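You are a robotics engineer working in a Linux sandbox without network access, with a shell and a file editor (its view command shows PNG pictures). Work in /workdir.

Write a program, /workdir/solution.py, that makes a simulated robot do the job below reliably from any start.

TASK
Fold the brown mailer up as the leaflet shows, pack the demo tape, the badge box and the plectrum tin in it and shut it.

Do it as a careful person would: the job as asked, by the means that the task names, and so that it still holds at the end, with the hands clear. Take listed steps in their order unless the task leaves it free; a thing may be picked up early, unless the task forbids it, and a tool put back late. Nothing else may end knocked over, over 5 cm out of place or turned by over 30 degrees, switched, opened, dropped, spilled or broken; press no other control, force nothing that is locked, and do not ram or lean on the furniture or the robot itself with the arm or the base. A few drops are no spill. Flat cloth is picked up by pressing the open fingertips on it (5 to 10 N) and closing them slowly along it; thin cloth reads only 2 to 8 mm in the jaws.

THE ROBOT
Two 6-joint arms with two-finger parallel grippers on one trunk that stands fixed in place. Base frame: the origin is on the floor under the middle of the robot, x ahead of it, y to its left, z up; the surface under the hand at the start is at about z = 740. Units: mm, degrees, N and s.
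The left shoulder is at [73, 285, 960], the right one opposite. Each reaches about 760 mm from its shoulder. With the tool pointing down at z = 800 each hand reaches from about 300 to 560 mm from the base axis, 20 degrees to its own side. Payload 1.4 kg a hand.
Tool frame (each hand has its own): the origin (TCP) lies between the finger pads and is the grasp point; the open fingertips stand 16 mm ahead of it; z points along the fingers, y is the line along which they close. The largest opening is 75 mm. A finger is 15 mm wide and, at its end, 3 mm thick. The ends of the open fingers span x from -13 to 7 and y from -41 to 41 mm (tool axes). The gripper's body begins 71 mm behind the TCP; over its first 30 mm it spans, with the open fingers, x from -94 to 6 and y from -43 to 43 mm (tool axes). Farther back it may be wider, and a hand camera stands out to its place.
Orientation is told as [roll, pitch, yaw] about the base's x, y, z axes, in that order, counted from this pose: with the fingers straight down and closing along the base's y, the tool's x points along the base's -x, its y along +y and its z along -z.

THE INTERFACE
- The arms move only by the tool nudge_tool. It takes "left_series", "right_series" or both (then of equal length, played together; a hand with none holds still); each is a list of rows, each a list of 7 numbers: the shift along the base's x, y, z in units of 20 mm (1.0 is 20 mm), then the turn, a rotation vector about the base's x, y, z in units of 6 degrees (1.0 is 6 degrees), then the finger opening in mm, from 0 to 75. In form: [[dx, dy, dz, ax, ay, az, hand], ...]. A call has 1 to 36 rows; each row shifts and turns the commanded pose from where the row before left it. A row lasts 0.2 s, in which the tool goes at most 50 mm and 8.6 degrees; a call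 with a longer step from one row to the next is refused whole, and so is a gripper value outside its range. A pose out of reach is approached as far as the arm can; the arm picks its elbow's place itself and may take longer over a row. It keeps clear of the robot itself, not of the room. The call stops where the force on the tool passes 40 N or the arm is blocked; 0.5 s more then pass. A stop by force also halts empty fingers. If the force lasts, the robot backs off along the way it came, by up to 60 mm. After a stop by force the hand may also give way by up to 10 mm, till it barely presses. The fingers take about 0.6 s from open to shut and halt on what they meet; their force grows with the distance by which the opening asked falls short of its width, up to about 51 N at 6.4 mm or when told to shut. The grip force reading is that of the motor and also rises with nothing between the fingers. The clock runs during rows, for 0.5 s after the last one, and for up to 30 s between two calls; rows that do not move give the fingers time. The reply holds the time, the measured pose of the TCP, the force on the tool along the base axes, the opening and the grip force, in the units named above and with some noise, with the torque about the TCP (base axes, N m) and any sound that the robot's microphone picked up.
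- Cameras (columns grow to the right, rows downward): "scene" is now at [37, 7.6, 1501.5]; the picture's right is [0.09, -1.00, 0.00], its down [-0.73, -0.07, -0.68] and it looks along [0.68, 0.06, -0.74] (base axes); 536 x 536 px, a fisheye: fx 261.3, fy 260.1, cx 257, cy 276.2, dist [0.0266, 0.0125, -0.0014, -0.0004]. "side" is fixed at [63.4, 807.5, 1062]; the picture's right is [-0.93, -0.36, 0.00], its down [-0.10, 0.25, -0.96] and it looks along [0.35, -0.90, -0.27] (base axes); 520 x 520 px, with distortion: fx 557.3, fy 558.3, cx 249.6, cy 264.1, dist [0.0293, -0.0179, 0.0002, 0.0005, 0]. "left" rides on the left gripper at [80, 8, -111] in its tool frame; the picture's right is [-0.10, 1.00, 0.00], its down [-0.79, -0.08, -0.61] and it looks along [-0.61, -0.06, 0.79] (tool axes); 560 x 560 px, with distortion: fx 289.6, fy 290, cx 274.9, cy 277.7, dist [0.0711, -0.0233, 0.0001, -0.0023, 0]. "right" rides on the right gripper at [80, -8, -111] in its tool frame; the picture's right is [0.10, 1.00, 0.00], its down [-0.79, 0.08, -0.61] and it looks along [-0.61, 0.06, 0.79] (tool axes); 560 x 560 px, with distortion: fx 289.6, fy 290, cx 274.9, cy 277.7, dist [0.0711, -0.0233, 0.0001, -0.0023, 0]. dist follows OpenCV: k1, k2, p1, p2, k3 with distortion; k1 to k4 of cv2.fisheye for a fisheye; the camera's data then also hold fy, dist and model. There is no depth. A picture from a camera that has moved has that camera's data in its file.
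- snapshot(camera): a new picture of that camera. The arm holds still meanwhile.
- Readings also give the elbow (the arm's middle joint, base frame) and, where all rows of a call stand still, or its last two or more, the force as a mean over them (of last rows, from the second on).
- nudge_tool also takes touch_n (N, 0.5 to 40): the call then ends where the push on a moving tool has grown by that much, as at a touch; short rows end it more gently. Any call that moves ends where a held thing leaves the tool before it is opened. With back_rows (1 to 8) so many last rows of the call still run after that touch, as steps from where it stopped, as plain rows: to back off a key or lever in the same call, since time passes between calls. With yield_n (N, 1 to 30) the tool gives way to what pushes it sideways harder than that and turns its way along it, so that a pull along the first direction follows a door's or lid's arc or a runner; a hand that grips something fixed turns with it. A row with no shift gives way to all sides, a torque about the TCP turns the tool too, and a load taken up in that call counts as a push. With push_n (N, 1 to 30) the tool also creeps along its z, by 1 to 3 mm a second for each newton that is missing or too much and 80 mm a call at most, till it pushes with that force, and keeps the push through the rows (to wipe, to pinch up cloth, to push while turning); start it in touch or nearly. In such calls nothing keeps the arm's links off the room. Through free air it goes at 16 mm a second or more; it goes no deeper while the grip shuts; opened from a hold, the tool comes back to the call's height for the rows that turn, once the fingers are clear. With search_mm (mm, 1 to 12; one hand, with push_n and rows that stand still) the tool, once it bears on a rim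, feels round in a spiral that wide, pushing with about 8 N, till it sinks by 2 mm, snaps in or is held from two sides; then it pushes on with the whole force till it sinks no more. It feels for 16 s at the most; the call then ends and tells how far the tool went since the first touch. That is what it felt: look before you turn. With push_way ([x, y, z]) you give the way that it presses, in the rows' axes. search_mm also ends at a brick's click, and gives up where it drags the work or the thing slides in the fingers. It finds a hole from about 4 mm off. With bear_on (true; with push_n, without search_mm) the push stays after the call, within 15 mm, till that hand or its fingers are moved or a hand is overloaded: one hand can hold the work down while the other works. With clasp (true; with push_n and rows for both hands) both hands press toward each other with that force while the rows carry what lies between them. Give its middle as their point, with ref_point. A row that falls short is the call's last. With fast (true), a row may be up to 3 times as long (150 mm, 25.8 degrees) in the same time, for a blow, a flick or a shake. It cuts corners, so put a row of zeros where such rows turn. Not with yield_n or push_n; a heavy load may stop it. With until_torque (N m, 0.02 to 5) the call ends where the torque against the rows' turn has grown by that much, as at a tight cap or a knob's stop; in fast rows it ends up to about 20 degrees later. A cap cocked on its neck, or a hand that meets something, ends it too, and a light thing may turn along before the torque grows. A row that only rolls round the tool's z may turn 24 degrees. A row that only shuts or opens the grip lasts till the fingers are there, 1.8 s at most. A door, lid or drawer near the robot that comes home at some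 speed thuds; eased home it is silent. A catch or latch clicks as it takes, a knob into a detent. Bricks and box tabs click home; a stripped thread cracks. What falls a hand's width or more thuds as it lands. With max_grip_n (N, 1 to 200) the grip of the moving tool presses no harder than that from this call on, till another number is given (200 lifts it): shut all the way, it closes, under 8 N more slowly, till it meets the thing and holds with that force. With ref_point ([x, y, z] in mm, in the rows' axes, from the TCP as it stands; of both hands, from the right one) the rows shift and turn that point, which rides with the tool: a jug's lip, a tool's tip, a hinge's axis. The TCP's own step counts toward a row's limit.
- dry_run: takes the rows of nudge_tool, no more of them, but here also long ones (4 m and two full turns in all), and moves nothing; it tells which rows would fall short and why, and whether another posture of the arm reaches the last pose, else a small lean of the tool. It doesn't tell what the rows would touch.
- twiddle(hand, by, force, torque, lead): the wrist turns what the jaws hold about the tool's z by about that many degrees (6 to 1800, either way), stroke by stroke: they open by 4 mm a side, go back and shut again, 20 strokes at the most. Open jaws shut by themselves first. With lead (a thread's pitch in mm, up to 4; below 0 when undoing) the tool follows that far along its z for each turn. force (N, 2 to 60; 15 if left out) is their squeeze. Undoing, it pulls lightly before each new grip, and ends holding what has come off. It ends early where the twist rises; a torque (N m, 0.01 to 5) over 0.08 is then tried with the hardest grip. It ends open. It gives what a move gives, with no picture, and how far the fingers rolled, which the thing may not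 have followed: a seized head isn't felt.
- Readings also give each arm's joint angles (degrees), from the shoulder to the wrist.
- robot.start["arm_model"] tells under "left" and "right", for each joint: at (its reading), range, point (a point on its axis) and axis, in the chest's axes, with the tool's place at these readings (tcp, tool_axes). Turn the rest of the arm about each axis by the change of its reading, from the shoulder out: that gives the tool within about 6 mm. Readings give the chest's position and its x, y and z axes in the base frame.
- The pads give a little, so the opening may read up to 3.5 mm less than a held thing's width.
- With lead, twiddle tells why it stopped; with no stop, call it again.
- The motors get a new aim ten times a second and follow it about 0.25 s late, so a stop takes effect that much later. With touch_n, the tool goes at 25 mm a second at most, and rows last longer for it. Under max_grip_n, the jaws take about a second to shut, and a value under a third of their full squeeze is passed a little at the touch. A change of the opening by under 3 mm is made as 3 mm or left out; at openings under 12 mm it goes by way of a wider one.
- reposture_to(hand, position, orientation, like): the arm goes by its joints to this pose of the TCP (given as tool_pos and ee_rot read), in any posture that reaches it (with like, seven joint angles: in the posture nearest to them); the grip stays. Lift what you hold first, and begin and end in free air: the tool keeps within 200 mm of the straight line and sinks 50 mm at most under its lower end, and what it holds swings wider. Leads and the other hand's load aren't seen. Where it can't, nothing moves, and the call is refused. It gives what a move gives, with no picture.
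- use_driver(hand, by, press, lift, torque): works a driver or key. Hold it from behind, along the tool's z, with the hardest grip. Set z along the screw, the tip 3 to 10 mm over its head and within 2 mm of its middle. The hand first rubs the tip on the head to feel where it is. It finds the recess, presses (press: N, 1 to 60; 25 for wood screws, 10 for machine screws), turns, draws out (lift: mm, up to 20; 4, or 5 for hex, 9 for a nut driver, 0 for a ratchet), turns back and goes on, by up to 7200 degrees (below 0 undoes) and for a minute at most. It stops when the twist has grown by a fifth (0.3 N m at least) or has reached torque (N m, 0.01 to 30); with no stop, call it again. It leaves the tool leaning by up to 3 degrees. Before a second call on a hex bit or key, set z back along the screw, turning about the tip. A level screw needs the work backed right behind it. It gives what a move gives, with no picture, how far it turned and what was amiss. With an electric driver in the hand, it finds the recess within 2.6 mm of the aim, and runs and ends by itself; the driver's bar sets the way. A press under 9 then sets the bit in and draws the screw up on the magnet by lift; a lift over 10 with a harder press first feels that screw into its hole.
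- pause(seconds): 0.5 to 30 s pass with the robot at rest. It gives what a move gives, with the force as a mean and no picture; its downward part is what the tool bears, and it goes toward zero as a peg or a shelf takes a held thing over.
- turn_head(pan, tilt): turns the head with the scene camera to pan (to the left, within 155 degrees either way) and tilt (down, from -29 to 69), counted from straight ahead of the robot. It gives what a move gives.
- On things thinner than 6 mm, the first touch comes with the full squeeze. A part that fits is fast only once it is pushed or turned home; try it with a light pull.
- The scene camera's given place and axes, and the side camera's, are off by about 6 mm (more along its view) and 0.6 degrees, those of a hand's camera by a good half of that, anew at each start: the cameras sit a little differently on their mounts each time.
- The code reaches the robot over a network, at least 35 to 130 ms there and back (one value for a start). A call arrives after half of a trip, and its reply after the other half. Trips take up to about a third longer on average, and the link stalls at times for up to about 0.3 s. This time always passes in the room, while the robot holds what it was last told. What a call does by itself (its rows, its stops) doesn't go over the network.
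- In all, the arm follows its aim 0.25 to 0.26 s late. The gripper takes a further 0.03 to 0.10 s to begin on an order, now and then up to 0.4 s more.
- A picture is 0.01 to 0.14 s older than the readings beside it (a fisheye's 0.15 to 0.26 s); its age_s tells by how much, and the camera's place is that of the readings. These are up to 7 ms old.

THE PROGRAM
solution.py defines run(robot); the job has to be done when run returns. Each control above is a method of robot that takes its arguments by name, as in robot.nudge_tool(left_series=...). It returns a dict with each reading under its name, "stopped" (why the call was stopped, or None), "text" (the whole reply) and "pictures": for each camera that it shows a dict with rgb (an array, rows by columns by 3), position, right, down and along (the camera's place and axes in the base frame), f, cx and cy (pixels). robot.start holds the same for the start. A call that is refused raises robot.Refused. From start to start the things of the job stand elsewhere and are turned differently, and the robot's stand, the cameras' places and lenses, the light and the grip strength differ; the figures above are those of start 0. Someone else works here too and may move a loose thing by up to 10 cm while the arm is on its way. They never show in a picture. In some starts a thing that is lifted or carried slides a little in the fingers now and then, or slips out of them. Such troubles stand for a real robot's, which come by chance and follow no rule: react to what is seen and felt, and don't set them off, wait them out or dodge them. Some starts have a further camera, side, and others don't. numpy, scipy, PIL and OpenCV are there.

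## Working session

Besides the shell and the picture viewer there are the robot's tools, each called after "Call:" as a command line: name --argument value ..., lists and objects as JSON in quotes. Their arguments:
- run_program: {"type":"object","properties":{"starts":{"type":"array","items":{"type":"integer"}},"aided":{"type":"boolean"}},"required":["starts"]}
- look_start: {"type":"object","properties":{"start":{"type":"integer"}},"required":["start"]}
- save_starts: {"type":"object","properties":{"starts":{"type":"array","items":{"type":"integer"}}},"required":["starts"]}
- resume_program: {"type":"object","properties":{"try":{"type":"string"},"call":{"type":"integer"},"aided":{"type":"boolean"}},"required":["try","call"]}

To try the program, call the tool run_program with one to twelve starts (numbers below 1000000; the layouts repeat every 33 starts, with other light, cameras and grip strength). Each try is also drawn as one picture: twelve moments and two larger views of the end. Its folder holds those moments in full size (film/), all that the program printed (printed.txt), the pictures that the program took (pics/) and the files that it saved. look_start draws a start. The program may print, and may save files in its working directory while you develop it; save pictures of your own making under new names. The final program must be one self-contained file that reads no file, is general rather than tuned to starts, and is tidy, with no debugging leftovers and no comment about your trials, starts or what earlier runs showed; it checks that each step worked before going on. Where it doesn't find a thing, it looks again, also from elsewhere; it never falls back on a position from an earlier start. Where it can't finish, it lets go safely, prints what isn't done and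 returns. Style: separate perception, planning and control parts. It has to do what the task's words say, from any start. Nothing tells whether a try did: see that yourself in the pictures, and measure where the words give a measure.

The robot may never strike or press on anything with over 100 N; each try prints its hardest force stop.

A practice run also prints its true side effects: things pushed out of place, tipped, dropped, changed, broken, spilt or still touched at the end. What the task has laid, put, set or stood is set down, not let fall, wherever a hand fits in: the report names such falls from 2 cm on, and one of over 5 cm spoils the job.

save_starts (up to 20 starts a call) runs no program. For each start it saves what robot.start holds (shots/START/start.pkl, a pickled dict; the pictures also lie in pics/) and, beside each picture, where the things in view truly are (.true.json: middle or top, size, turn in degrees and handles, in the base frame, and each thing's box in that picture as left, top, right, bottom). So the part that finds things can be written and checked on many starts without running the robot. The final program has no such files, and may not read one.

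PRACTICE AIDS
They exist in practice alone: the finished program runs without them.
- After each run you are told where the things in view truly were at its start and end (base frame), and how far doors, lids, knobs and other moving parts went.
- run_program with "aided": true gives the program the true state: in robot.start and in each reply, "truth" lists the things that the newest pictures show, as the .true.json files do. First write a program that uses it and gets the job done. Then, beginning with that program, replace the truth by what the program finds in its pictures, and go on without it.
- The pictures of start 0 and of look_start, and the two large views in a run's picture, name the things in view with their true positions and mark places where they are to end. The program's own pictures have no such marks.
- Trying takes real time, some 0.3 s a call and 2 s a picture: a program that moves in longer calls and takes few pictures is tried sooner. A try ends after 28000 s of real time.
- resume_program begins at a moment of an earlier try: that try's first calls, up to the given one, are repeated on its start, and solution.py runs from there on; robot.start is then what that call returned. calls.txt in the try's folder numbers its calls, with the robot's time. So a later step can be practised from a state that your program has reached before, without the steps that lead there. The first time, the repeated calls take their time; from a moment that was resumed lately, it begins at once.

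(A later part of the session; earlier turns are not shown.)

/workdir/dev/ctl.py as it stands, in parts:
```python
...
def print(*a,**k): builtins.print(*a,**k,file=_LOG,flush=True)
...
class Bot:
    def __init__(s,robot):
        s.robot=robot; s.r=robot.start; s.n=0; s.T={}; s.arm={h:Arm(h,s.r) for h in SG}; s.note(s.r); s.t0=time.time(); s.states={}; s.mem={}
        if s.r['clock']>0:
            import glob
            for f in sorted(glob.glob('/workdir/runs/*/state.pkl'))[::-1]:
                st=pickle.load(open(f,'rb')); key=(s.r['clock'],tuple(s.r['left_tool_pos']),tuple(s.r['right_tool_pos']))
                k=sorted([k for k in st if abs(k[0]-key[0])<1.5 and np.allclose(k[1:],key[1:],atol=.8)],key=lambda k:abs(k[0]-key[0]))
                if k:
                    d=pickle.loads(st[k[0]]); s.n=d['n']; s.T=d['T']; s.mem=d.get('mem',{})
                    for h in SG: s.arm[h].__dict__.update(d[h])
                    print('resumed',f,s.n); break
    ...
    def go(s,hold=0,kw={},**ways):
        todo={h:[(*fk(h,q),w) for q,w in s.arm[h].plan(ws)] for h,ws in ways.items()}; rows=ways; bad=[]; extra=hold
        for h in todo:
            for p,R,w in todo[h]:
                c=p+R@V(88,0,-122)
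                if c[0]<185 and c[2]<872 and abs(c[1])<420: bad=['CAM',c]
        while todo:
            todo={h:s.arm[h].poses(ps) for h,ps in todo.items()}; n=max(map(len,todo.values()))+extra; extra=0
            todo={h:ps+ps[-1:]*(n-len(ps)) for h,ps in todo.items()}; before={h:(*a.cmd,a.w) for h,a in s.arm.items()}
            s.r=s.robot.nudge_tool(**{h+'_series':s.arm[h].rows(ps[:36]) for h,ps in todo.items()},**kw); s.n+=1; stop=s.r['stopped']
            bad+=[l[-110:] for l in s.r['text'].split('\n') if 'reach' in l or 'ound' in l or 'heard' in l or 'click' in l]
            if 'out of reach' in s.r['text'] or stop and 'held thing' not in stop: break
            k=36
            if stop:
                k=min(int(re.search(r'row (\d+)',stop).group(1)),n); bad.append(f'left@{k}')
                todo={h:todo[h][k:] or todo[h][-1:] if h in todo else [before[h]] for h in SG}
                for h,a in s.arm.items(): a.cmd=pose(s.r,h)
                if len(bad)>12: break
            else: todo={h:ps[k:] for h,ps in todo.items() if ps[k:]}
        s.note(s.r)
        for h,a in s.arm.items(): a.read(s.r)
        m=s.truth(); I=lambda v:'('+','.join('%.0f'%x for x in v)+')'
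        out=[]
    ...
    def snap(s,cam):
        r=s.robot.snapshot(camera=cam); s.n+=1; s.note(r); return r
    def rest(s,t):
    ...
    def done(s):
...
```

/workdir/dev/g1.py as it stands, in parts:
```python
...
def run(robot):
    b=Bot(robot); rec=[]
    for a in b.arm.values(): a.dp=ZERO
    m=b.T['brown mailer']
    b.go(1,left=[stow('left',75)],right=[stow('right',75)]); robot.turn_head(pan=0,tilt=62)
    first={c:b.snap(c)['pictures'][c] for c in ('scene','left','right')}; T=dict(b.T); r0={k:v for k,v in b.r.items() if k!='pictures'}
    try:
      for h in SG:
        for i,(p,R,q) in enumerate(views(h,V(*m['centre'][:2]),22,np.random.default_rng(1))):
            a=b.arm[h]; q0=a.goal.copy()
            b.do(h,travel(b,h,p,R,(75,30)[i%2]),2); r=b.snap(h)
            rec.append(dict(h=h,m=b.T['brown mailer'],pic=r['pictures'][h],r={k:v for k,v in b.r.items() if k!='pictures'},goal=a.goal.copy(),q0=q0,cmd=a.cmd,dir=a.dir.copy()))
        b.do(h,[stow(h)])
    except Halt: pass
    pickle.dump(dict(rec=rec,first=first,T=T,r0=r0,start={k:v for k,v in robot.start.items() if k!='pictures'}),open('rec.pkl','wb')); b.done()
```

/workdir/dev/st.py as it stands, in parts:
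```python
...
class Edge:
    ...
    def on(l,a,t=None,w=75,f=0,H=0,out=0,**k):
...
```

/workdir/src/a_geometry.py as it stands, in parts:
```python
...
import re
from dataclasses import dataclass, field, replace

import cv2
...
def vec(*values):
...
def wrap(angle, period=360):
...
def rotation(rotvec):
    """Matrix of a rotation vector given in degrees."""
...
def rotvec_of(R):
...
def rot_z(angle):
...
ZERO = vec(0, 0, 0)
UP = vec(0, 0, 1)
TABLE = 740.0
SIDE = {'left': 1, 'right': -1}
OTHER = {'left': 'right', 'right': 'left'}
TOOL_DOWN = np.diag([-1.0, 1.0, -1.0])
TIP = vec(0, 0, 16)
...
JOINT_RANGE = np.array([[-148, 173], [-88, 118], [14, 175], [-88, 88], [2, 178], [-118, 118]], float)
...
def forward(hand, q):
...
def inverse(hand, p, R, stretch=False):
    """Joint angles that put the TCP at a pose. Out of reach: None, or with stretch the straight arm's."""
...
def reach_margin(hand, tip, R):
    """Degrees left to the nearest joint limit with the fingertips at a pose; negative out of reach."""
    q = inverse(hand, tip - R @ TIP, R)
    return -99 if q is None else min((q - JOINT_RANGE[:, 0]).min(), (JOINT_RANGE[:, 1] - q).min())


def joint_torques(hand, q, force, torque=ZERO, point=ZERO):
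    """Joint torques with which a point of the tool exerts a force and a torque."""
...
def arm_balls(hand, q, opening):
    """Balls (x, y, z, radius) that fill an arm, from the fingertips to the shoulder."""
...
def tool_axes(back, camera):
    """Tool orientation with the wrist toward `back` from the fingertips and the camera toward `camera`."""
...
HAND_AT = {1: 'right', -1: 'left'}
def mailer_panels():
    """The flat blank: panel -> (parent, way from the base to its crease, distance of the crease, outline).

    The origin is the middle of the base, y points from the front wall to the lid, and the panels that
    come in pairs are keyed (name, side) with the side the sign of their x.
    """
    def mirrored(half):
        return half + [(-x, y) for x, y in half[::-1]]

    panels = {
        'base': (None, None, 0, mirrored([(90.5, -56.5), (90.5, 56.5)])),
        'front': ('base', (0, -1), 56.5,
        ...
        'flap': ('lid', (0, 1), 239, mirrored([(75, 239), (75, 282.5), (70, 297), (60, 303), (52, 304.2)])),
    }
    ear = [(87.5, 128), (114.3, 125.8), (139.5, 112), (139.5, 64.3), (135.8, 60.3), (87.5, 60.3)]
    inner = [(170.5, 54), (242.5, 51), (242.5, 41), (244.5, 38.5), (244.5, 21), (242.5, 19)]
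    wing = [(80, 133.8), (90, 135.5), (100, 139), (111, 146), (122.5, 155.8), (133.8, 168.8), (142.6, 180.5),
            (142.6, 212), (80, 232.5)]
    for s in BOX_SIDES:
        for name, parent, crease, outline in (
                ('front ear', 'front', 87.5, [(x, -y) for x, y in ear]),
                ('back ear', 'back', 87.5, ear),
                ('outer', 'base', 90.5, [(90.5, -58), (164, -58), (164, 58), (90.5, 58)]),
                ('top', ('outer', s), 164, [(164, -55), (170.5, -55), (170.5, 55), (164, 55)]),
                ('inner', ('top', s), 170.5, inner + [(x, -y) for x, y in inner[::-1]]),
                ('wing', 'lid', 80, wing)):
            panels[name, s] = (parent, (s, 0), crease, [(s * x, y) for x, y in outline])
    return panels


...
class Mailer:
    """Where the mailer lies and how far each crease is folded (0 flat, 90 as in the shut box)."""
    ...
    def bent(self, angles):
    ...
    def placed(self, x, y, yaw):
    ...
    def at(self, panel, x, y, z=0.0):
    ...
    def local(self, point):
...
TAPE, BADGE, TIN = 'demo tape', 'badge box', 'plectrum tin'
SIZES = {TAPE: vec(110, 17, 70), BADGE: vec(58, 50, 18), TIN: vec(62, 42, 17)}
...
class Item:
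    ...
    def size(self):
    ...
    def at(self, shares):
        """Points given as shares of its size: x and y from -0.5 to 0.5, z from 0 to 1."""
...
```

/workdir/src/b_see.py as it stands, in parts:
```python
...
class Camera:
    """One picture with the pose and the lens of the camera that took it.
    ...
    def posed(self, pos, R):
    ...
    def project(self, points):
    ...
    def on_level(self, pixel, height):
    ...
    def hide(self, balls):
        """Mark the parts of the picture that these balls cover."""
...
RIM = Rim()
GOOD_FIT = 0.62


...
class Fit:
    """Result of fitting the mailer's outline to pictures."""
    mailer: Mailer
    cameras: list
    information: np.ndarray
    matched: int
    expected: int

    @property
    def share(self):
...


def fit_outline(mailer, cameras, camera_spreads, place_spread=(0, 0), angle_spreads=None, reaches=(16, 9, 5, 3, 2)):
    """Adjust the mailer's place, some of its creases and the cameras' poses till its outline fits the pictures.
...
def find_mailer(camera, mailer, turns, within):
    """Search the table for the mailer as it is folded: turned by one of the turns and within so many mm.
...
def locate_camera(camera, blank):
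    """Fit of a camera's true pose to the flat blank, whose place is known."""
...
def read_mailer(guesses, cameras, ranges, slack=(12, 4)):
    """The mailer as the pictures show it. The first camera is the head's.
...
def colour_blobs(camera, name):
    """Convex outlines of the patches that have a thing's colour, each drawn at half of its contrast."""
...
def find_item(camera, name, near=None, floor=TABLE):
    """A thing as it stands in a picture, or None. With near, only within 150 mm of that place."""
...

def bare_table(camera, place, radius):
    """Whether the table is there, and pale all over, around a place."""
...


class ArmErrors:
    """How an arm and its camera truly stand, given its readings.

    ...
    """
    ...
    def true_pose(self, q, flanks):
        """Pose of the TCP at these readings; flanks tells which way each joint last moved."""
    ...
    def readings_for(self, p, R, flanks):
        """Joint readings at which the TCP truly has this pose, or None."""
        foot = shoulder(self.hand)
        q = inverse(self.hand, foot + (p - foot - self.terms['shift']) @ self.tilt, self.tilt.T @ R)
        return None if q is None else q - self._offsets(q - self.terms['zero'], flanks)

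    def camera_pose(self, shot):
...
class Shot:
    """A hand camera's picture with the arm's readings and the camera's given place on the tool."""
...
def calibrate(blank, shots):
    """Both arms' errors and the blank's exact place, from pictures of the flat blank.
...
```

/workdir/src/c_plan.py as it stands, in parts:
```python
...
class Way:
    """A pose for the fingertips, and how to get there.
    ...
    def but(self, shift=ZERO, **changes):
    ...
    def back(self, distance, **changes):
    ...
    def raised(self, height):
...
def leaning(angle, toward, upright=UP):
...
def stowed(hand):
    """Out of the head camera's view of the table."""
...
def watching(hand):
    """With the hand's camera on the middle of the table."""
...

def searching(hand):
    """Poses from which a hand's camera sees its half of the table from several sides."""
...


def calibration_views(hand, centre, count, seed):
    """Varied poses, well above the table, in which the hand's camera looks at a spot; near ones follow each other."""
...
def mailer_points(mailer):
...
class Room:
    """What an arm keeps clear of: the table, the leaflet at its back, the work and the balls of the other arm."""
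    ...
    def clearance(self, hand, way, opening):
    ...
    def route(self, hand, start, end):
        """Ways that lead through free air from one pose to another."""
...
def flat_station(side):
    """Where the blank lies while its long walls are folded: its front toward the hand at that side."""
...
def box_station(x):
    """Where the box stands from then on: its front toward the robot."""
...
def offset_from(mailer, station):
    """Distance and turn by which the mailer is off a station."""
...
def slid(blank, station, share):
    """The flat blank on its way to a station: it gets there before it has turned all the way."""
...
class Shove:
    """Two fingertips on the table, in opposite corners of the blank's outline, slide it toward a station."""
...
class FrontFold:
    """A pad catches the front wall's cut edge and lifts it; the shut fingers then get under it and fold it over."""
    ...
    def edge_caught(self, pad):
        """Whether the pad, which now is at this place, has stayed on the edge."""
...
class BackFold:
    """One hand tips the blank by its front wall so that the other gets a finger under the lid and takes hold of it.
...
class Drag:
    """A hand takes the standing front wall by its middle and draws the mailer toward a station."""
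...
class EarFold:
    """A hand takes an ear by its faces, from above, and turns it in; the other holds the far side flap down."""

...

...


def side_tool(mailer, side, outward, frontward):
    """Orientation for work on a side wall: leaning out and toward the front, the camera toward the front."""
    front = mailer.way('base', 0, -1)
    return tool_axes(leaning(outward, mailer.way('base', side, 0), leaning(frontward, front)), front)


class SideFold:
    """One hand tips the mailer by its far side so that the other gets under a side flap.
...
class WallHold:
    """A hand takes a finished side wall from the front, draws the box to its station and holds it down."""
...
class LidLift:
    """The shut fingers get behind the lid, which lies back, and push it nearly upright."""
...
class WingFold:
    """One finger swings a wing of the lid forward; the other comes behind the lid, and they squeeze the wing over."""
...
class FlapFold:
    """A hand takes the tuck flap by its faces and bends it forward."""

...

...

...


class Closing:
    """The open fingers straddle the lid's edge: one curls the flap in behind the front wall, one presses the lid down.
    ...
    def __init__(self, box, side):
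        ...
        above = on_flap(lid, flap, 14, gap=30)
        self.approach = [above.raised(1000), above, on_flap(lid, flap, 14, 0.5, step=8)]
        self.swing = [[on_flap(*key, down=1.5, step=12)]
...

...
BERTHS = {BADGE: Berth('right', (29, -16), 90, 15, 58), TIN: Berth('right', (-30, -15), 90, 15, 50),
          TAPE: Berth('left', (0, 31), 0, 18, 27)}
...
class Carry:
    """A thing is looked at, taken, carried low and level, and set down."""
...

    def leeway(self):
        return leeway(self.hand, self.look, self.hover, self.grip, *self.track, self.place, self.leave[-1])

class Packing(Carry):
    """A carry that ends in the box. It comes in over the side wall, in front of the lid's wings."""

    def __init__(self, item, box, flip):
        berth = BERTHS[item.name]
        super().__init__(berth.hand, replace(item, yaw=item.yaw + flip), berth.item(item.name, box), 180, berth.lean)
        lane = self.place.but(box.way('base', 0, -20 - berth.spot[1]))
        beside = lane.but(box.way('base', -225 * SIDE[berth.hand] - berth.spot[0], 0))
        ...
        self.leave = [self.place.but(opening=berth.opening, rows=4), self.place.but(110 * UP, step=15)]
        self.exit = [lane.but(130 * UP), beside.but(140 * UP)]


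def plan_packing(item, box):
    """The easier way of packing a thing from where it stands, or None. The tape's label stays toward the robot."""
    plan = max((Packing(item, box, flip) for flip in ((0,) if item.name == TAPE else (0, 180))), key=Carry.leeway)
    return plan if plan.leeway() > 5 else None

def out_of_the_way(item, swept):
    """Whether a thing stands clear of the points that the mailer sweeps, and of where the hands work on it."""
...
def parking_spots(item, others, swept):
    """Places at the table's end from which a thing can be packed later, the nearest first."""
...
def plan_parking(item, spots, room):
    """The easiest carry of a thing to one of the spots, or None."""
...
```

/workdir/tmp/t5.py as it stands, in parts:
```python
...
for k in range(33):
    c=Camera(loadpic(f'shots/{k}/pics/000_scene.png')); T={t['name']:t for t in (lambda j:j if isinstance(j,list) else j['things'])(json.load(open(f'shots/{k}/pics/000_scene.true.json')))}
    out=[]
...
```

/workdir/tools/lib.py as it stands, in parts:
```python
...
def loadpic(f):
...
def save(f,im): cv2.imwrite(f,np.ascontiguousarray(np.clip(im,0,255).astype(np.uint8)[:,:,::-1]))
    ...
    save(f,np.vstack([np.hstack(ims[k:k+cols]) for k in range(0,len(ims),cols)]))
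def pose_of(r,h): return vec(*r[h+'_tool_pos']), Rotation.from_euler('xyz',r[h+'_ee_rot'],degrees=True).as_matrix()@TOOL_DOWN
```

```bash
cd /workdir; python3 - <<'E'
s=open('/workdir/src/c_plan.py').read()
s=s.replace("""    front = mailer.way('base', 0, -1)
    return tool_axes(leaning(outward, mailer.way('base', side, 0), leaning(frontward, front)), front)""","""    front = mailer.way('base', 0, -1)
    upright = leaning(frontward, front, mailer.way('base', 0, 0, 1))
    return tool_axes(leaning(outward, mailer.way('base', side, 0), upright), front)""")
open('/workdir/src/c_plan.py','w').write(s)
E
cat > src/d_control.py <<'E'


# ======================================================================================
# Control: from ways to rows of commands, and from replies to poses and pictures
# ======================================================================================


class Trouble(Exception):
    """Something did not go as planned."""


@dataclass
class Aim:
    """What an arm is asked for in one row. p and R are the true pose of the TCP, q the readings that give it."""
    p: np.ndarray
    R: np.ndarray
    q: np.ndarray
    flanks: np.ndarray
    opening: float
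    load: np.ndarray
    command: tuple


def finger_point(pad, opening):
    return TIP + (0, pad * opening / 2, 0)


class Arm:
    """One arm. Its joints are soft and sticky, so its commands lead the aim by what friction and load take up."""
    FRICTION = vec(0.23, 0.74, 0.5, 0.36, 0.46, 0.36)
    STIFFNESS = vec(85, 85, 85, 11, 11, 11)

    def __init__(self, hand, start):
        self.hand, self.errors = hand, ArmErrors(hand)
        self.read(start)
        camera, (p, R) = Camera(start['pictures'][hand]), self.pose
        self.mount, self.axes = (camera.pos - p) @ R, R.T @ camera.R
        self.aim = Aim(p, R, self.q, np.zeros(6), self.width, np.zeros(6), self.pose)
        self.rebase()

    def read(self, reply):
        turn = Rotation.from_euler('xyz', reply[self.hand + '_ee_rot'], degrees=True).as_matrix()
        self.pose = vec(*reply[self.hand + '_tool_pos']), turn @ TOOL_DOWN
        self.q = inverse(self.hand, *self.pose, stretch=True)
        self.width = reply[self.hand + '_width']

    def rebase(self):
        """Take the pose that the arm stands in as its aim, with no load."""
        p, R = self.errors.true_pose(self.q, self.aim.flanks)
        self.aim = replace(self.aim, p=p, R=R, q=self.q, load=np.zeros(6))

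    def finger(self, pad=0):
        """Where the fingertips, or one of them, truly are."""
        p, R = self.errors.true_pose(self.q, self.aim.flanks)
        return p + R @ finger_point(pad, self.width)

    def here(self):
        return Way(self.aim.p + self.aim.R @ TIP, self.aim.R, self.aim.opening)

    def balls(self):
        balls = arm_balls(self.hand, self.q, self.width)
        balls[:, :3] += self.errors.true_pose(self.q, self.aim.flanks)[0] - self.pose[0]
        return balls

    def shot(self, camera):
        R = camera.R @ self.axes.T
        q = inverse(self.hand, camera.pos - R @ self.mount, R, stretch=True)
        return Shot(self.hand, camera, q, self.aim.flanks, self.mount, self.axes)

    def plan(self, ways):
        """The aims of the rows that lead through these ways."""
        aims, lead = [self.aim], np.zeros(6)
        for way in ways:
            first = aims[-1]
            last_opening = first.opening if way.opening is None else way.opening
            lever = ZERO if way.at is None else way.at - way.p
            last_load = np.r_[way.force, way.torque + np.cross(lever, way.force) / 1000]
            start, turn = first.p + first.R @ finger_point(way.pad, first.opening), rotvec_of(way.R @ first.R.T)
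            count = way.rows or 1 + int(max(np.linalg.norm(way.p - start) / way.step, np.linalg.norm(turn) / 7.5))
            for share in np.arange(1, count + 1) / count:
                opening = first.opening + share * (last_opening - first.opening) if way.pad else last_opening
                point, R = finger_point(way.pad, opening), rotation(share * turn) @ first.R
                p, load = start + share * (way.p - start) - R @ point, first.load + share * (last_load - first.load)
                motion = (self.errors.readings_for(p, R, aims[-1].flanks) - aims[-1].q) / 0.15
                flanks, lead = np.clip(aims[-1].flanks + motion, -1, 1), np.clip(lead + motion, -1, 1)
                q = self.errors.readings_for(p, R, flanks)
                give = np.degrees(joint_torques(self.hand, q, load[:3], load[3:], point) / self.STIFFNESS)
                command = np.clip(q + self.FRICTION * lead + give, JOINT_RANGE[:, 0] + 1.5, JOINT_RANGE[:, 1] - 1.5)
                reached = self.errors.true_pose(np.clip(q, *JOINT_RANGE.T), flanks)[0]
                if np.linalg.norm(reached - p) > 15:
                    raise Trouble(f'the {self.hand} hand does not reach {np.round(p)}')
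                aims.append(Aim(p, R, q, flanks, opening, load, forward(self.hand, command)))
        return aims[1:]

    def in_short_steps(self, aims):
        """These aims with more put between, so that no row is longer than the robot takes."""
        steps, (p, R) = [], self.aim.command
        for aim in aims:
            shift, turn = aim.command[0] - p, rotvec_of(aim.command[1] @ R.T)
            count = 1 + int(max(np.linalg.norm(shift) / 49.5, np.linalg.norm(turn) / 8.55))
            steps += [replace(aim, command=(p + shift * k / count, rotation(turn * k / count) @ R))
                      for k in range(1, count + 1)]
            p, R = aim.command
        return steps

    def rows(self, aims):
        commands = [self.aim.command] + [aim.command for aim in aims]
        return [np.r_[(p - before) / 20, rotvec_of(R @ turned.T) / 6, np.clip(aim.opening, 0, 75)].tolist()
                for (before, turned), (p, R), aim in zip(commands, commands[1:], aims)]


class Body:
    """The robot: both arms, the head's camera and the microphone."""
    MOST_ROWS = 36

    def __init__(self, robot):
        self.robot = robot
        self.arms = {hand: Arm(hand, robot.start) for hand in SIDE}
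        self.head_pose, self.tints, self.clicks = None, {}, 0

    def call(self, control, **arguments):
        try:
            reply = getattr(self.robot, control)(**arguments)
        except self.robot.Refused as refusal:
            raise Trouble(f'{control} was refused: {refusal}') from None
        self.clicks += reply['text'].count('click')
        if 'left_tool_pos' in reply:
            for arm in self.arms.values():
                arm.read(reply)
        return reply

    def move(self, ways, settle=1, carrying=False, **options):
        """Play the ways of one hand or both, and stand for some rows at the end.

        Card that shifts in the jaws halts a call as if it had left them; unless a thing is carried, the move goes on.
        """
        todo = {hand: self.arms[hand].plan(series) for hand, series in ways.items()}
        for _ in range(20):
            todo = {hand: self.arms[hand].in_short_steps(aims) for hand, aims in todo.items()}
            length, settle = max(map(len, todo.values())) + settle, 0
            todo = {hand: aims + aims[-1:] * (length - len(aims)) for hand, aims in todo.items()}
            series = {hand + '_series': self.arms[hand].rows(aims[:self.MOST_ROWS]) for hand, aims in todo.items()}
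            reply = self.call('nudge_tool', **series, **options)
            stopped = reply['stopped'] or ('a pose is out of reach' if 'out of reach' in reply['text'] else '')
            row = re.search(r'row (\d+)', stopped)
            played = min(int(row[1]) if row else self.MOST_ROWS, length)
            for hand, aims in todo.items():
                self.arms[hand].aim = aims[played - 1]
            todo = {hand: aims[played:] for hand, aims in todo.items()}
            if stopped:
                for arm in self.arms.values():
                    arm.aim = replace(arm.aim, command=arm.pose)
                if carrying or 'held thing' not in stopped:
                    break
                todo = {hand: todo.get(hand) or [self.arms[hand].plan_again()] for hand in SIDE}
            elif played == length:
                return
        for arm in self.arms.values():
            arm.rebase()
        raise Trouble(stopped)

    def wait(self, seconds):
        self.call('pause', seconds=seconds)

    def camera(self, name):
        """A new picture, at the pose that the robot gives for its camera."""
        return Camera(self.call('snapshot', camera=name)['pictures'][name], self.tints.get(name))

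    def view(self, name):
        """A new picture, at its camera's true pose and with the arms masked."""
        camera = self.camera(name)
        if name in self.arms:
            camera = camera.posed(*self.arms[name].errors.camera_pose(self.arms[name].shot(camera)))
        elif self.head_pose:
            camera = camera.posed(*self.head_pose)
        for arm in self.arms.values():
            camera.hide(arm.balls())
        return camera
E
python3 - <<'E'
s=open('/workdir/src/d_control.py').read()
s=s.replace("""                for arm in self.arms.values():
                    arm.aim = replace(arm.aim, command=arm.pose)
                if carrying or 'held thing' not in stopped:
                    break
                todo = {hand: todo.get(hand) or [self.arms[hand].plan_again()] for hand in SIDE}
""","""                todo = {hand: todo.get(hand) or [arm.aim] for hand, arm in self.arms.items()}
                for arm in self.arms.values():
                    arm.aim = replace(arm.aim, command=arm.pose)
                if carrying or 'held thing' not in stopped:
                    break
""")
open('/workdir/src/d_control.py','w').write(s)
s=open('/workdir/src/b_see.py').read()
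s=s.replace('''has this pose, or None."""''','''has this pose."""''').replace("self.tilt.T @ R)\n        return None if q is None else q - self","self.tilt.T @ R, stretch=True)\n        return q - self")
open('/workdir/src/b_see.py','w').write(s)
E
cat > src/e_job.py <<'E'


# ======================================================================================
# The job: each step is tried, looked at and, if need be, tried again
# ======================================================================================


class Job:
    TRIES = 3

    def __init__(self, robot):
        self.body = Body(robot)
        self.arms = self.body.arms
        self.mailer, self.items, self.side = None, {}, 1
        self.outcomes, self.locked = [], set()

    def steps(self):
        walls = {-1: 'left', 1: 'right'}
        return [('find the mailer', self.find_bearings),
                ('make room for it', self.make_room),
                ('fold the front wall', self.fold_front),
                ('fold the back wall', self.fold_back),
                *((f'turn the {name} ears in', partial(self.fold_ears, s)) for s, name in reversed(walls.items())),
                *((f'roll the {name} wall', partial(self.fold_side, s)) for s, name in walls.items()),
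                *((f'pack the {name}', partial(self.pack, name)) for name in BERTHS),
                *((f'fold the {name} wing', partial(self.fold_wing, s)) for s, name in walls.items()),
                ('fold the tuck flap', self.fold_flap),
                ('shut the lid', self.shut)]

    # Moving about

    def play(self, hand, *phases, **options):
        for ways in phases:
            self.body.move({hand: ways}, **options)

    def room(self, hand, but=None):
        mailers = [self.mailer, *self.outcomes] if self.mailer else []
        items = [item for name, item in self.items.items() if name != but]
        return Room(mailers, items, self.arms[OTHER[hand]].balls())

    def routed(self, hand, ways):
        """These ways, with a route through free air to the first of them."""
        return self.room(hand).route(hand, self.arms[hand].here(), ways[0]) + ways[1:]

    def visit(self, hand, ways, **options):
        self.play(hand, self.routed(hand, ways), **options)

    def pose_both(self, pose):
        self.body.move({hand: self.routed(hand, [pose(hand)]) for hand in SIDE})

    def expect_grip(self, hand, least, what):
        if self.arms[hand].width < least:
            raise Trouble(f'the {hand} hand has no hold of the {what}')

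    def pinch(self, hand, way, what, opening=50):
        self.visit(hand, [way.back(60, opening=opening), way.but(step=15)])
        self.play(hand, [way.but(opening=0, rows=1)], settle=0)
        self.expect_grip(hand, 1.2, what)

    def let_go(self, hand, opening=50):
        here = self.arms[hand].here()
        self.play(hand, [here.but(rows=2), here.but(opening=opening, rows=3), here.back(60, opening=opening)], settle=0)

    def lift_off(self, hand):
        here = self.arms[hand].here()
        self.play(hand, [here.but(rows=2), here.raised(850)], settle=0)

    def back_out(self):
        """Free both hands from whatever they were at."""
        for hand, arm in self.arms.items():
            if self.room(hand).clearance(hand, arm.here(), arm.width) > 25:
                continue
            pinching = arm.aim.opening < arm.width - 0.8
            here = arm.here().but(opening=min(arm.width + 25, 75) if pinching else arm.aim.opening)
            for out in (here.back(60), here.back(25).but(50 * UP), here.but(60 * UP)):
                with suppress(Trouble):
                    self.play(hand, [here.but(rows=4), out.but(step=12)], max_grip_n=200)
                    break

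    # Looking

    def survey(self, ranges=None):
        """Stand back and read the mailer's place, and the creases in ranges, from three sides."""
        self.pose_both(watching)
        guesses = [*self.outcomes, self.mailer]
        fit = read_mailer(guesses, [self.body.view(name) for name in ('scene', *SIDE)], ranges or {})
        if fit.share < FAIR_FIT:
            self.pose_both(stowed)
            fit = read_mailer(guesses, [self.body.view('scene')], ranges or {})
        if fit.share < FAIR_FIT:
            raise Trouble('the mailer cannot be made out')
        self.mailer, self.outcomes = fit.mailer, []

    def glance(self, *hands):
        """Check the mailer's place while the hands are at work on it."""
        fit = read_mailer([self.mailer], [self.body.view(name) for name in ('scene', *hands)], {})
        if fit.share >= GOOD_FIT:
            distance, turn = offset_from(fit.mailer, (*self.mailer.pos[:2], self.mailer.yaw))
            self.mailer = self.mailer.placed(*fit.mailer.pos[:2], fit.mailer.yaw)
            if distance > 20 or turn > 10:
                raise Trouble('the mailer has moved')

    def locate(self, name):
        """Find a thing on the table: with the head's camera, else with the hands' from several places."""
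        self.pose_both(stowed)
        item = find_item(self.body.view('scene'), name)
        own = BERTHS[name].hand
        for hand, pose in ((hand, pose) for hand in (own, OTHER[own]) for pose in searching(hand)):
            if item:
                break
            self.body.move({hand: self.routed(hand, [pose]), OTHER[hand]: self.routed(OTHER[hand], [stowed(OTHER[hand])])})
            item = find_item(self.body.view(hand), name)
        if not item:
            raise Trouble(f'the {name} is not to be seen')
        self.items[name] = item

    def find_blank(self):
        self.pose_both(stowed)
        scene = self.body.view('scene')
        rough, _ = find_mailer(scene, Mailer(400, 0, 0), range(0, 360, 4), 1000)
        fit = fit_outline(rough, [scene], [(0, 0)], (20, 6))
        return scene, fit.mailer if fit.share >= FAIR_FIT else None

    def find_bearings(self):
        """Find the flat blank, and use it as a chart to learn where the hands and the cameras truly are."""
        self.body.call('turn_head', pan=0, tilt=62)
        (scene, blank), shots = self.find_blank(), []
        for attempt in range(self.TRIES + 1):
            if blank is None:
                self.body.call('turn_head', pan=0, tilt=58 - 3 * attempt)
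                scene, blank = self.find_blank()
                continue
            self.mailer = blank
            self.items = {name: item for name in SIZES if (item := find_item(scene, name))}
            for hand, arm in self.arms.items():
                for view in calibration_views(hand, blank.pos, 13, attempt):
                    self.visit(hand, [view])
                    shots.append(arm.shot(self.body.camera(hand)))
                self.visit(hand, [stowed(hand)])
            scene, blank = self.find_blank()
            if blank is None or max(offset_from(blank, (*self.mailer.pos[:2], self.mailer.yaw))) > 2:
                shots = []
                continue
            errors, exact, count = calibrate(blank, shots)
            if count >= 6:
                break
        else:
            raise Trouble('the flat blank cannot be made out')
        head = locate_camera(scene, exact).cameras[0]
        self.mailer, self.body.head_pose = exact, (head.pos, head.R)
        for hand, arm in self.arms.items():
            self.body.tints[hand] = np.median([shot.camera.tint for shot in shots if shot.hand == hand], 0)
            arm.errors = errors[hand]
            arm.rebase()

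    # Trying

    def achieve(self, done, attempt, look, tries=TRIES):
        """Make attempts, and look after each, till a thing is done."""
        for _ in range(tries):
            if done():
                return
            try:
                attempt()
            except Trouble as trouble:
                print(f'Starting over: {trouble}.')
                self.back_out()
            look()
        if not done():
            raise Trouble(f'it did not work in {tries} attempts')

    def achieve_fold(self, attempt, ranges, least, prepare):
        """Fold till the first crease in ranges rests at the least angle or more."""
        def prepared_attempt():
            prepare()
            attempt()
        crease = next(iter(ranges))
        self.achieve(lambda: self.mailer.angles[crease] >= least, prepared_attempt, lambda: self.survey(ranges))

    def expect(self, *shapes):
        """Note the angles that the mailer may have after the stroke that now begins."""
        self.outcomes = [self.mailer.bent(angles) for angles in shapes]

    def is_at(self, station, distance, turn):
        return np.less(offset_from(self.mailer, station), (distance, turn)).all()

    # The things to pack

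    def pick_up(self, name, plan_for):
        """Look at a thing from close by, take it, and return the plan that it is held for."""
        for _ in range(self.TRIES):
            plan = plan_for(self.items[name])
            if plan is None:
                raise Trouble(f'there is no way to take the {name} where it stands')
            self.visit(plan.hand, [plan.look])
            seen = find_item(self.body.view(plan.hand), name, near=plan.item.foot)
            if seen is None:
                raise Trouble(f'the {name} is not where it was')
            self.items[name] = seen
            turn = wrap(seen.yaw - plan.item.yaw, 180)
            if np.linalg.norm(seen.foot - plan.item.foot) < 15 and abs(turn) < 15:
                break
        else:
            raise Trouble(f'the {name} keeps moving')
        plan = plan.from_place(replace(seen, yaw=plan.item.yaw + turn))
        self.play(plan.hand, plan.take, settle=2)
        self.play(plan.hand, [plan.grip.but(opening=0, rows=1)], max_grip_n=25)
        self.expect_grip(plan.hand, seen.size[1] - 6, name)
        return plan

    def carry(self, name, plan_for):
        plan = self.pick_up(name, plan_for)
        width = self.arms[plan.hand].width
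        for ways in (plan.lift, plan.track, plan.lower):
            self.play(plan.hand, ways, carrying=True)
            self.expect_grip(plan.hand, width - 8, name)
        self.items[name] = plan.goal
        self.play(plan.hand, plan.leave, max_grip_n=200)
        return plan

    def park(self, name, swept):
        """Bring a thing to where it is out of the way and handy for packing."""
        def parked():
            item = self.items[name]
            return out_of_the_way(item, swept) and plan_packing(item, Mailer(*WallHold.STATION))

        def plan_for(item):
            return plan_parking(item, spots, self.room(BERTHS[name].hand, but=name))

        if not parked():
            self.pose_both(stowed)
            scene, others = self.body.view('scene'), [item for item in self.items.values() if item.name != name]
            spots = [spot for spot in parking_spots(self.items[name], others, swept) if on_table(scene, spot)]
            self.achieve(parked, lambda: self.carry(name, plan_for), lambda: self.locate(name), 4)

    def make_room(self):
        self.side = 1 if abs(wrap(self.mailer.yaw)) <= 90 else -1
        for name in BERTHS:
            self.locate(name)
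        path = [slid(self.mailer, flat_station(self.side), share) for share in np.linspace(0, 1, 9)]
        swept = np.vstack([mailer_points(blank) for blank in path])
        for name in sorted(BERTHS, key=lambda name: -abs(self.items[name].foot[1])):
            self.park(name, swept)
        self.survey()

    def pack(self, name):
        def packed():
            return (abs(self.mailer.local(self.items[name].foot)[:2]) < (80, 52)).all()

        def attempt():
            self.park(name, mailer_points(self.mailer))
            self.bring_box(WallHold.STATION)
            plan = self.carry(name, lambda item: plan_packing(item, self.mailer))
            self.play(plan.hand, plan.exit, settle=0)

        def look():
            self.survey()
            self.visit('right', [peering(self.mailer)])
            if seen_in_box(self.body.view('right'), name, self.mailer):
                self.items[name] = BERTHS[name].item(name, self.mailer)
            else:
                self.locate(name)

        self.achieve(packed, attempt, look, 4)

    # The mailer

    def bring_blank(self):
        def shove():
            stroke = Shove(self.mailer, station)
            self.body.move({hand: self.routed(hand, ways) for hand, ways in stroke.approach.items()})
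            for phase in stroke.phases:
                self.body.move(phase)
            self.outcomes = [stroke.result]

        station = flat_station(self.side)
        self.achieve(lambda: self.is_at(station, 22, 8), shove, self.survey, 8)

    def bring_box(self, station, distance=12, turn=4):
        def drag():
            stroke = Drag(self.mailer, station)
            self.pinch(stroke.hand, stroke.grip, 'front wall')
            self.outcomes = [stroke.result]
            self.play(stroke.hand, stroke.track, settle=2)
            self.mailer = stroke.result
            self.let_go(stroke.hand)

        self.achieve(lambda: self.is_at(station, distance, turn), drag, self.survey, 6)

    def fold_front(self):
        def attempt():
            hand, holder = HAND_AT[self.side], HAND_AT[-self.side]
            self.visit(holder, FrontFold(self.mailer, self.side).hold)
            self.glance(holder, hand)
            stroke = FrontFold(self.mailer, self.side)
            self.visit(hand, stroke.approach, settle=0)
            for _ in range(4 if self.mailer.angles['front'] < 15 else 0):
                self.play(hand, stroke.catch)
                self.play(hand, stroke.lift, settle=0)
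                caught = stroke.edge_caught(self.arms[hand].finger(stroke.lift[-1].pad))
                self.play(hand, stroke.lower if caught else stroke.start_over, settle=0)
                if caught:
                    break
            self.expect({'front': 85})
            self.play(hand, *stroke.fold)
            self.body.wait(3)
            self.play(hand, stroke.leave)
            self.lift_off(holder)

        self.achieve_fold(attempt, {'front': (0, 108)}, 70, self.bring_blank)

    def fold_back(self):
        def attempt():
            hand, holder = HAND_AT[-self.side], HAND_AT[self.side]
            self.pinch(holder, BackFold(self.mailer, self.side).anchor, 'front wall')
            self.mailer = self.mailer.placed(*BackFold.station(self.side))
            stroke = BackFold(self.mailer, self.side)
            self.body.move({holder: stroke.tip_up, hand: self.routed(hand, stroke.approach)})
            self.play(hand, stroke.scoop)
            self.play(holder, stroke.set_down, settle=0)
            self.visit(holder, stroke.hold)
            self.glance(holder)
            stroke = BackFold(self.mailer, self.side)
            self.expect({'back': 76, 'lid': -44})
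            self.play(hand, stroke.take, settle=2)
            self.expect_grip(hand, 1.2, 'lid')
            self.play(hand, *stroke.fold)
            self.lift_off(holder)
            self.visit(holder, [watching(holder)], settle=0)
            self.play(hand, *stroke.overfold)
            self.body.wait(4)
            self.play(hand, stroke.ease)
            self.let_go(hand)

        self.achieve_fold(attempt, {'back': (0, 96), 'lid': (-72, 24)}, 62,
                          lambda: self.bring_box(BackFold.station(self.side), 80, 30))

    def fold_ears(self, side):
        def attempt():
            hand, holder = HAND_AT[side], HAND_AT[-side]
            self.visit(holder, EarFold(self.mailer, 'front', side).hold)
            self.glance(hand)
            todo = [wall for wall in ('front', 'back') if self.mailer.angles[wall + ' ear', side] < 72]
            self.expect(dict.fromkeys(ranges, 89))
            for wall in todo:
                stroke = EarFold(self.mailer, wall, side)
                self.visit(hand, stroke.approach)
                self.play(hand, stroke.take, settle=2)
                self.expect_grip(hand, 1.2, wall + ' ear')
                self.play(hand, stroke.fold)
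                self.body.wait(3)
                self.play(hand, stroke.ease)
                self.play(hand, stroke.leave, settle=0)
            self.lift_off(holder)

        def prepared_attempt():
            self.bring_box(box_station(370))
            attempt()

        ranges = {('front ear', side): (0, 108), ('back ear', side): (0, 108)}
        self.achieve(lambda: min(self.mailer.angles[ear] for ear in ranges) >= 72, prepared_attempt,
                     lambda: self.survey(ranges))

    def fold_side(self, side):
        def attempt():
            hand, holder = HAND_AT[side], HAND_AT[-side]
            self.bring_box(box_station(385))
            stroke = SideFold(self.mailer, side)
            self.pinch(holder, stroke.anchor, 'far side', 40)
            self.body.move({holder: stroke.tip_up, hand: self.routed(hand, stroke.approach)})
            self.play(hand, stroke.scoop)
            self.play(holder, stroke.set_down, settle=0)
            self.mailer = self.mailer.bent({'back': 90})
            self.glance(holder)
            stroke, clicks = SideFold(self.mailer, side), self.body.clicks
            self.expect({**dict.fromkeys(ranges, 90), 'front': 88}, dict(zip(ranges, (50, 50, 65))))
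            self.play(hand, *stroke.fold)
            self.play(hand, stroke.squeeze[0], settle=0)
            self.play(hand, stroke.squeeze[1], settle=2)
            self.play(hand, *stroke.push_home, max_grip_n=6)
            self.play(hand, stroke.leave, settle=0, max_grip_n=200)
            if self.body.clicks > clicks:
                self.locked.add(side)
            self.let_go(holder, 35)

        ranges = {('outer', side): (0, 96), ('top', side): (0, 96), ('inner', side): (0, 120)}
        self.achieve(lambda: side in self.locked and self.mailer.angles['outer', side] > 75, attempt,
                     lambda: self.survey({**ranges, 'back': (66, 96)}))

    @contextmanager
    def wall_held(self, side):
        hand, hold = HAND_AT[side], WallHold(self.mailer, side)
        self.visit(hand, hold.approach)
        self.play(hand, hold.take)
        self.expect_grip(hand, 5, 'side wall')
        self.mailer = hold.result
        self.play(hand, hold.hold)
        self.glance(OTHER[hand])
        yield
        self.play(hand, hold.leave, settle=0)

    def raise_lid(self, side):
        def attempt():
            with self.wall_held(-side):
                stroke = LidLift(self.mailer, side, next(tops))
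                self.expect({'lid': -15})
                self.visit(HAND_AT[side], stroke.approach)
                self.play(HAND_AT[side], stroke.push)
                self.body.wait(2)
                self.play(HAND_AT[side], stroke.leave)

        tops = iter((-5, 3, 11))
        self.achieve_fold(attempt, {'lid': (-60, 18)}, -21, lambda: self.bring_box(WallHold.STATION, 25, 8))

    def fold_wing(self, side):
        def attempt():
            with self.wall_held(-side):
                stroke = WingFold(self.mailer, side)
                self.expect({('wing', side): 92})
                self.visit(HAND_AT[side], stroke.approach)
                self.play(HAND_AT[side], *stroke.fold)
                self.body.wait(3)
                self.play(HAND_AT[side], stroke.leave)

        self.achieve_fold(attempt, {('wing', side): (-12, 108), 'lid': (-42, 30)}, 80, lambda: self.raise_lid(side))

    def fold_flap(self):
        def attempt():
            with self.wall_held(-1):
                stroke = FlapFold(self.mailer, 1)
                self.expect({'flap': 60})
                self.visit(HAND_AT[1], stroke.approach)
                self.play(HAND_AT[1], stroke.take, settle=2)
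                self.expect_grip(HAND_AT[1], 1.2, 'tuck flap')
                self.play(HAND_AT[1], *stroke.fold)
                self.body.wait(2)
                self.play(HAND_AT[1], stroke.ease)
                self.let_go(HAND_AT[1], 40)

        self.achieve_fold(attempt, {'flap': (0, 96), 'lid': (-42, 30)}, 42,
                          lambda: self.bring_box(WallHold.STATION, 25, 8))

    def shut(self):
        def attempt():
            hand, holder = HAND_AT[1], HAND_AT[-1]
            self.visit(holder, Closing(self.mailer, 1).hold)
            self.glance(hand)
            stroke = Closing(self.mailer, 1)
            self.expect({'lid': 90, 'flap': 92}, {'lid': 45, 'flap': 70})
            self.play(hand, stroke.approach[:0] + self.routed(hand, stroke.approach[1:]))
            self.play(hand, *stroke.swing, *stroke.tuck)
            self.body.move({hand: stroke.spread, holder: stroke.unhold})
            self.play(hand, *stroke.press, settle=2)
            self.play(hand, stroke.leave)
            self.body.wait(3)

        self.achieve_fold(attempt, {'lid': (-24, 90), 'flap': (30, 108)}, 84,
                          lambda: self.bring_box(WallHold.STATION, 15, 6))

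    def stand_clear(self):
        with suppress(Trouble):
            self.back_out()
            self.pose_both(stowed)


def run(robot):
    job = Job(robot)
    steps = job.steps()
    try:
        while steps:
            steps[0][1]()
            steps.pop(0)
    except Trouble as trouble:
        print(f'Giving up: {trouble}. Not done:', '; '.join(name for name, _ in steps) + '.')
    else:
        print('The mailer is folded, packed and shut.')
    job.stand_clear()
E
python3 - <<'E'
s=open('/workdir/src/a_geometry.py').read()
s=s.replace("from dataclasses import dataclass, field, replace\n","from contextlib import contextmanager, suppress\nfrom dataclasses import dataclass, field, replace\nfrom functools import partial\n")
open('/workdir/src/a_geometry.py','w').write(s)
s=open('/workdir/src/b_see.py').read()
s=s.replace("GOOD_FIT = 0.62\n","GOOD_FIT, FAIR_FIT = 0.62, 0.4\n")
a=s.index('def bare_table'); b=s.index('class ArmErrors')
s=s[:a]+'''def seen_in_box(camera, name, box):
    """Whether a picture from above the box shows a good patch of a thing's colour inside it."""
    for blob in colour_blobs(camera, name):
        middle = camera.on_level(blob.mean(0), TABLE + 0.7 * SIZES[name][2])
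        pixel = np.linalg.norm(middle - camera.pos) / camera.focal[0]
        area = cv2.contourArea(blob.astype(np.float32)) * pixel ** 2
        if area > 250 and (abs(box.local(middle)[:2]) < (84, 60)).all():
            return True
    return False


def on_table(camera, item):
    """Whether there is table under a thing at this place and around it, and not the dark floor beyond."""
    ring = item.foot + 62 * np.array([rot_z(angle)[:, 0] for angle in range(0, 360, 20)])
    brightness = camera.read(camera.bright, camera.project(np.array([ring, ring * (1, 0.75, 1)])))
    return np.median(brightness[0]) > 0.6 * np.median(brightness[1])


'''+s[b:]
open('/workdir/src/b_see.py','w').write(s)
s=open('/workdir/src/c_plan.py').read()
s=s.replace('''def searching(hand):''','''def peering(box):
    """With the right hand's camera looking down into the box."""
    return Way(box.at('base', 40, -30, 190), tool_axes(box.way('base', 0.25, 0, 1), box.way('base', 0.3, -1)))


def searching(hand):''')
s=s.replace('''    def leeway(self):
        return leeway(self.hand, self.look''','''    def from_place(self, item):
        """The same carry, of the thing as it has been seen from close by."""
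        return Carry(self.hand, item, self.goal, self.turn, self.lean)

    def leeway(self):
        return leeway(self.hand, self.look''')
s=s.replace('''    def __init__(self, item, box, flip):
        berth = BERTHS[item.name]
        super().__init__(berth.hand, replace(item, yaw=item.yaw + flip), berth.item(item.name, box), 180, berth.lean)
''','''    def __init__(self, item, box):
        berth, self.box = BERTHS[item.name], box
        super().__init__(berth.hand, item, berth.item(item.name, box), 180, berth.lean)
''')
s=s.replace('''        self.exit = [lane.but(130 * UP), beside.but(140 * UP)]
''','''        self.exit = [lane.but(130 * UP), beside.but(140 * UP)]

    def from_place(self, item):
        return Packing(item, self.box)
''')
s=s.replace('''    plan = max((Packing(item, box, flip) for flip in ((0,) if item.name == TAPE else (0, 180))), key=Carry.leeway)
''','''    flips = (0,) if item.name == TAPE else (0, 180)
    plan = max((Packing(replace(item, yaw=item.yaw + flip), box) for flip in flips), key=Carry.leeway)
''')
s=s.replace("self.approach = [above.raised(1000), above, on_flap","self.approach = [above, on_flap")
open('/workdir/src/c_plan.py','w').write(s)
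s=open('/workdir/src/e_job.py').read()
s=s.replace("self.play(hand, stroke.approach[:0] + self.routed(hand, stroke.approach[1:]))","self.visit(hand, stroke.approach)")
open('/workdir/src/e_job.py','w').write(s)
E
sed -i 's/\[a-b\]_/[a-e]_/' tools/lib.py; cat > tmp/t6.py <<'E'
exec(open('/workdir/tools/lib.py').read())
ims=[]
for f in sorted(glob.glob('runs/069*/rec.pkl')):
    D=pickle.load(open(f,'rb')); t=D['rec'][0]['m']; m=Mailer(*t['centre'][:2],t['yaw'])
    sc=locate_camera(Camera(D['first']['scene']),m).cameras[0]
    y,x=np.meshgrid(np.arange(800,-800,-4.),np.arange(900,0,-4.)); im=np.clip(sc.read(sc.rgb,sc.project(np.stack([x,y,0*x+TABLE],-1)))*(200/np.percentile(sc.bright,95)),0,255).astype(np.uint8)
    for s in (1,-1): cv2.rectangle(im,(int((800-s*475)/4),int((900-310)/4)),(int((800-s*530)/4),int((900-490)/4)),(255,0,255))
    ims.append(im)
save('tmp/m.png',np.vstack([np.hstack(ims[:3]),np.hstack(ims[3:])]))
E
python3 tmp/t6.py; grep -n -i "table" tools/summ.py | head -3
```

```text
(no output)
```

View /workdir/tmp/m.png

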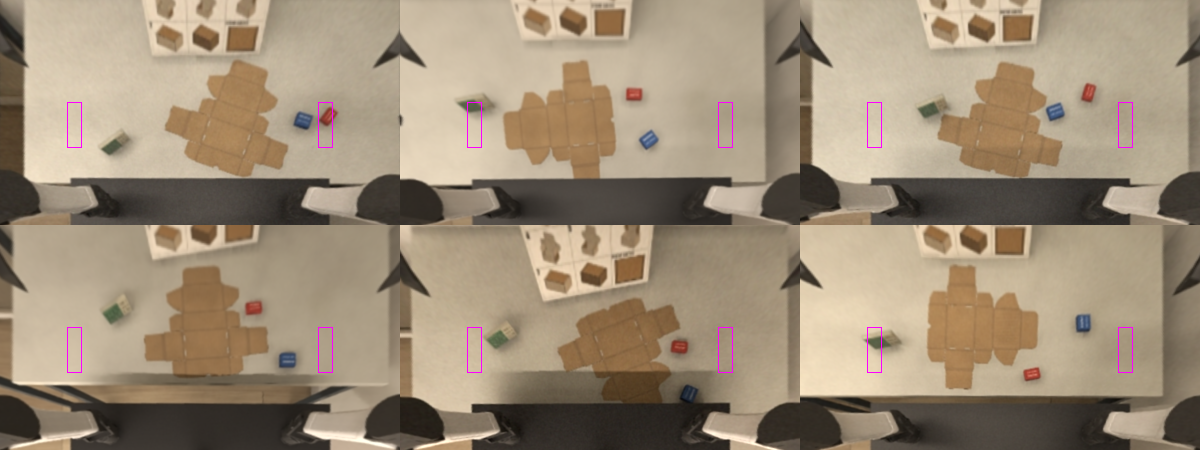

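```bash
cd /workdir; cat > tmp/t7.py <<'E'
exec(open('/workdir/tools/lib.py').read())
ims=[]
for k in range(33):
    sc=Camera(loadpic(f'shots/{k}/pics/000_scene.png'))
    y,x=np.meshgrid(np.arange(800,-800,-6.4),np.arange(900,50,-6.4)); im=np.clip(sc.read(sc.rgb,sc.project(np.stack([x,y,0*x+TABLE],-1)))*(200/np.percentile(sc.bright,95)),0,255).astype(np.uint8)
    for s in (1,-1): cv2.rectangle(im,(int((800-s*430)/6.4),int((900-265)/6.4)),(int((800-s*585)/6.4),int((900-540)/6.4)),(255,0,255))
    cv2.putText(im,str(k),(4,16),0,.55,(255,255,0),2); ims.append(im)
ims+=[0*ims[0]]*2
save('tmp/m.png',np.vstack([np.hstack(ims[k:k+5]) for k in range(0,35,5)]))
E
python3 tmp/t7.py
```

```text
(no output)
```

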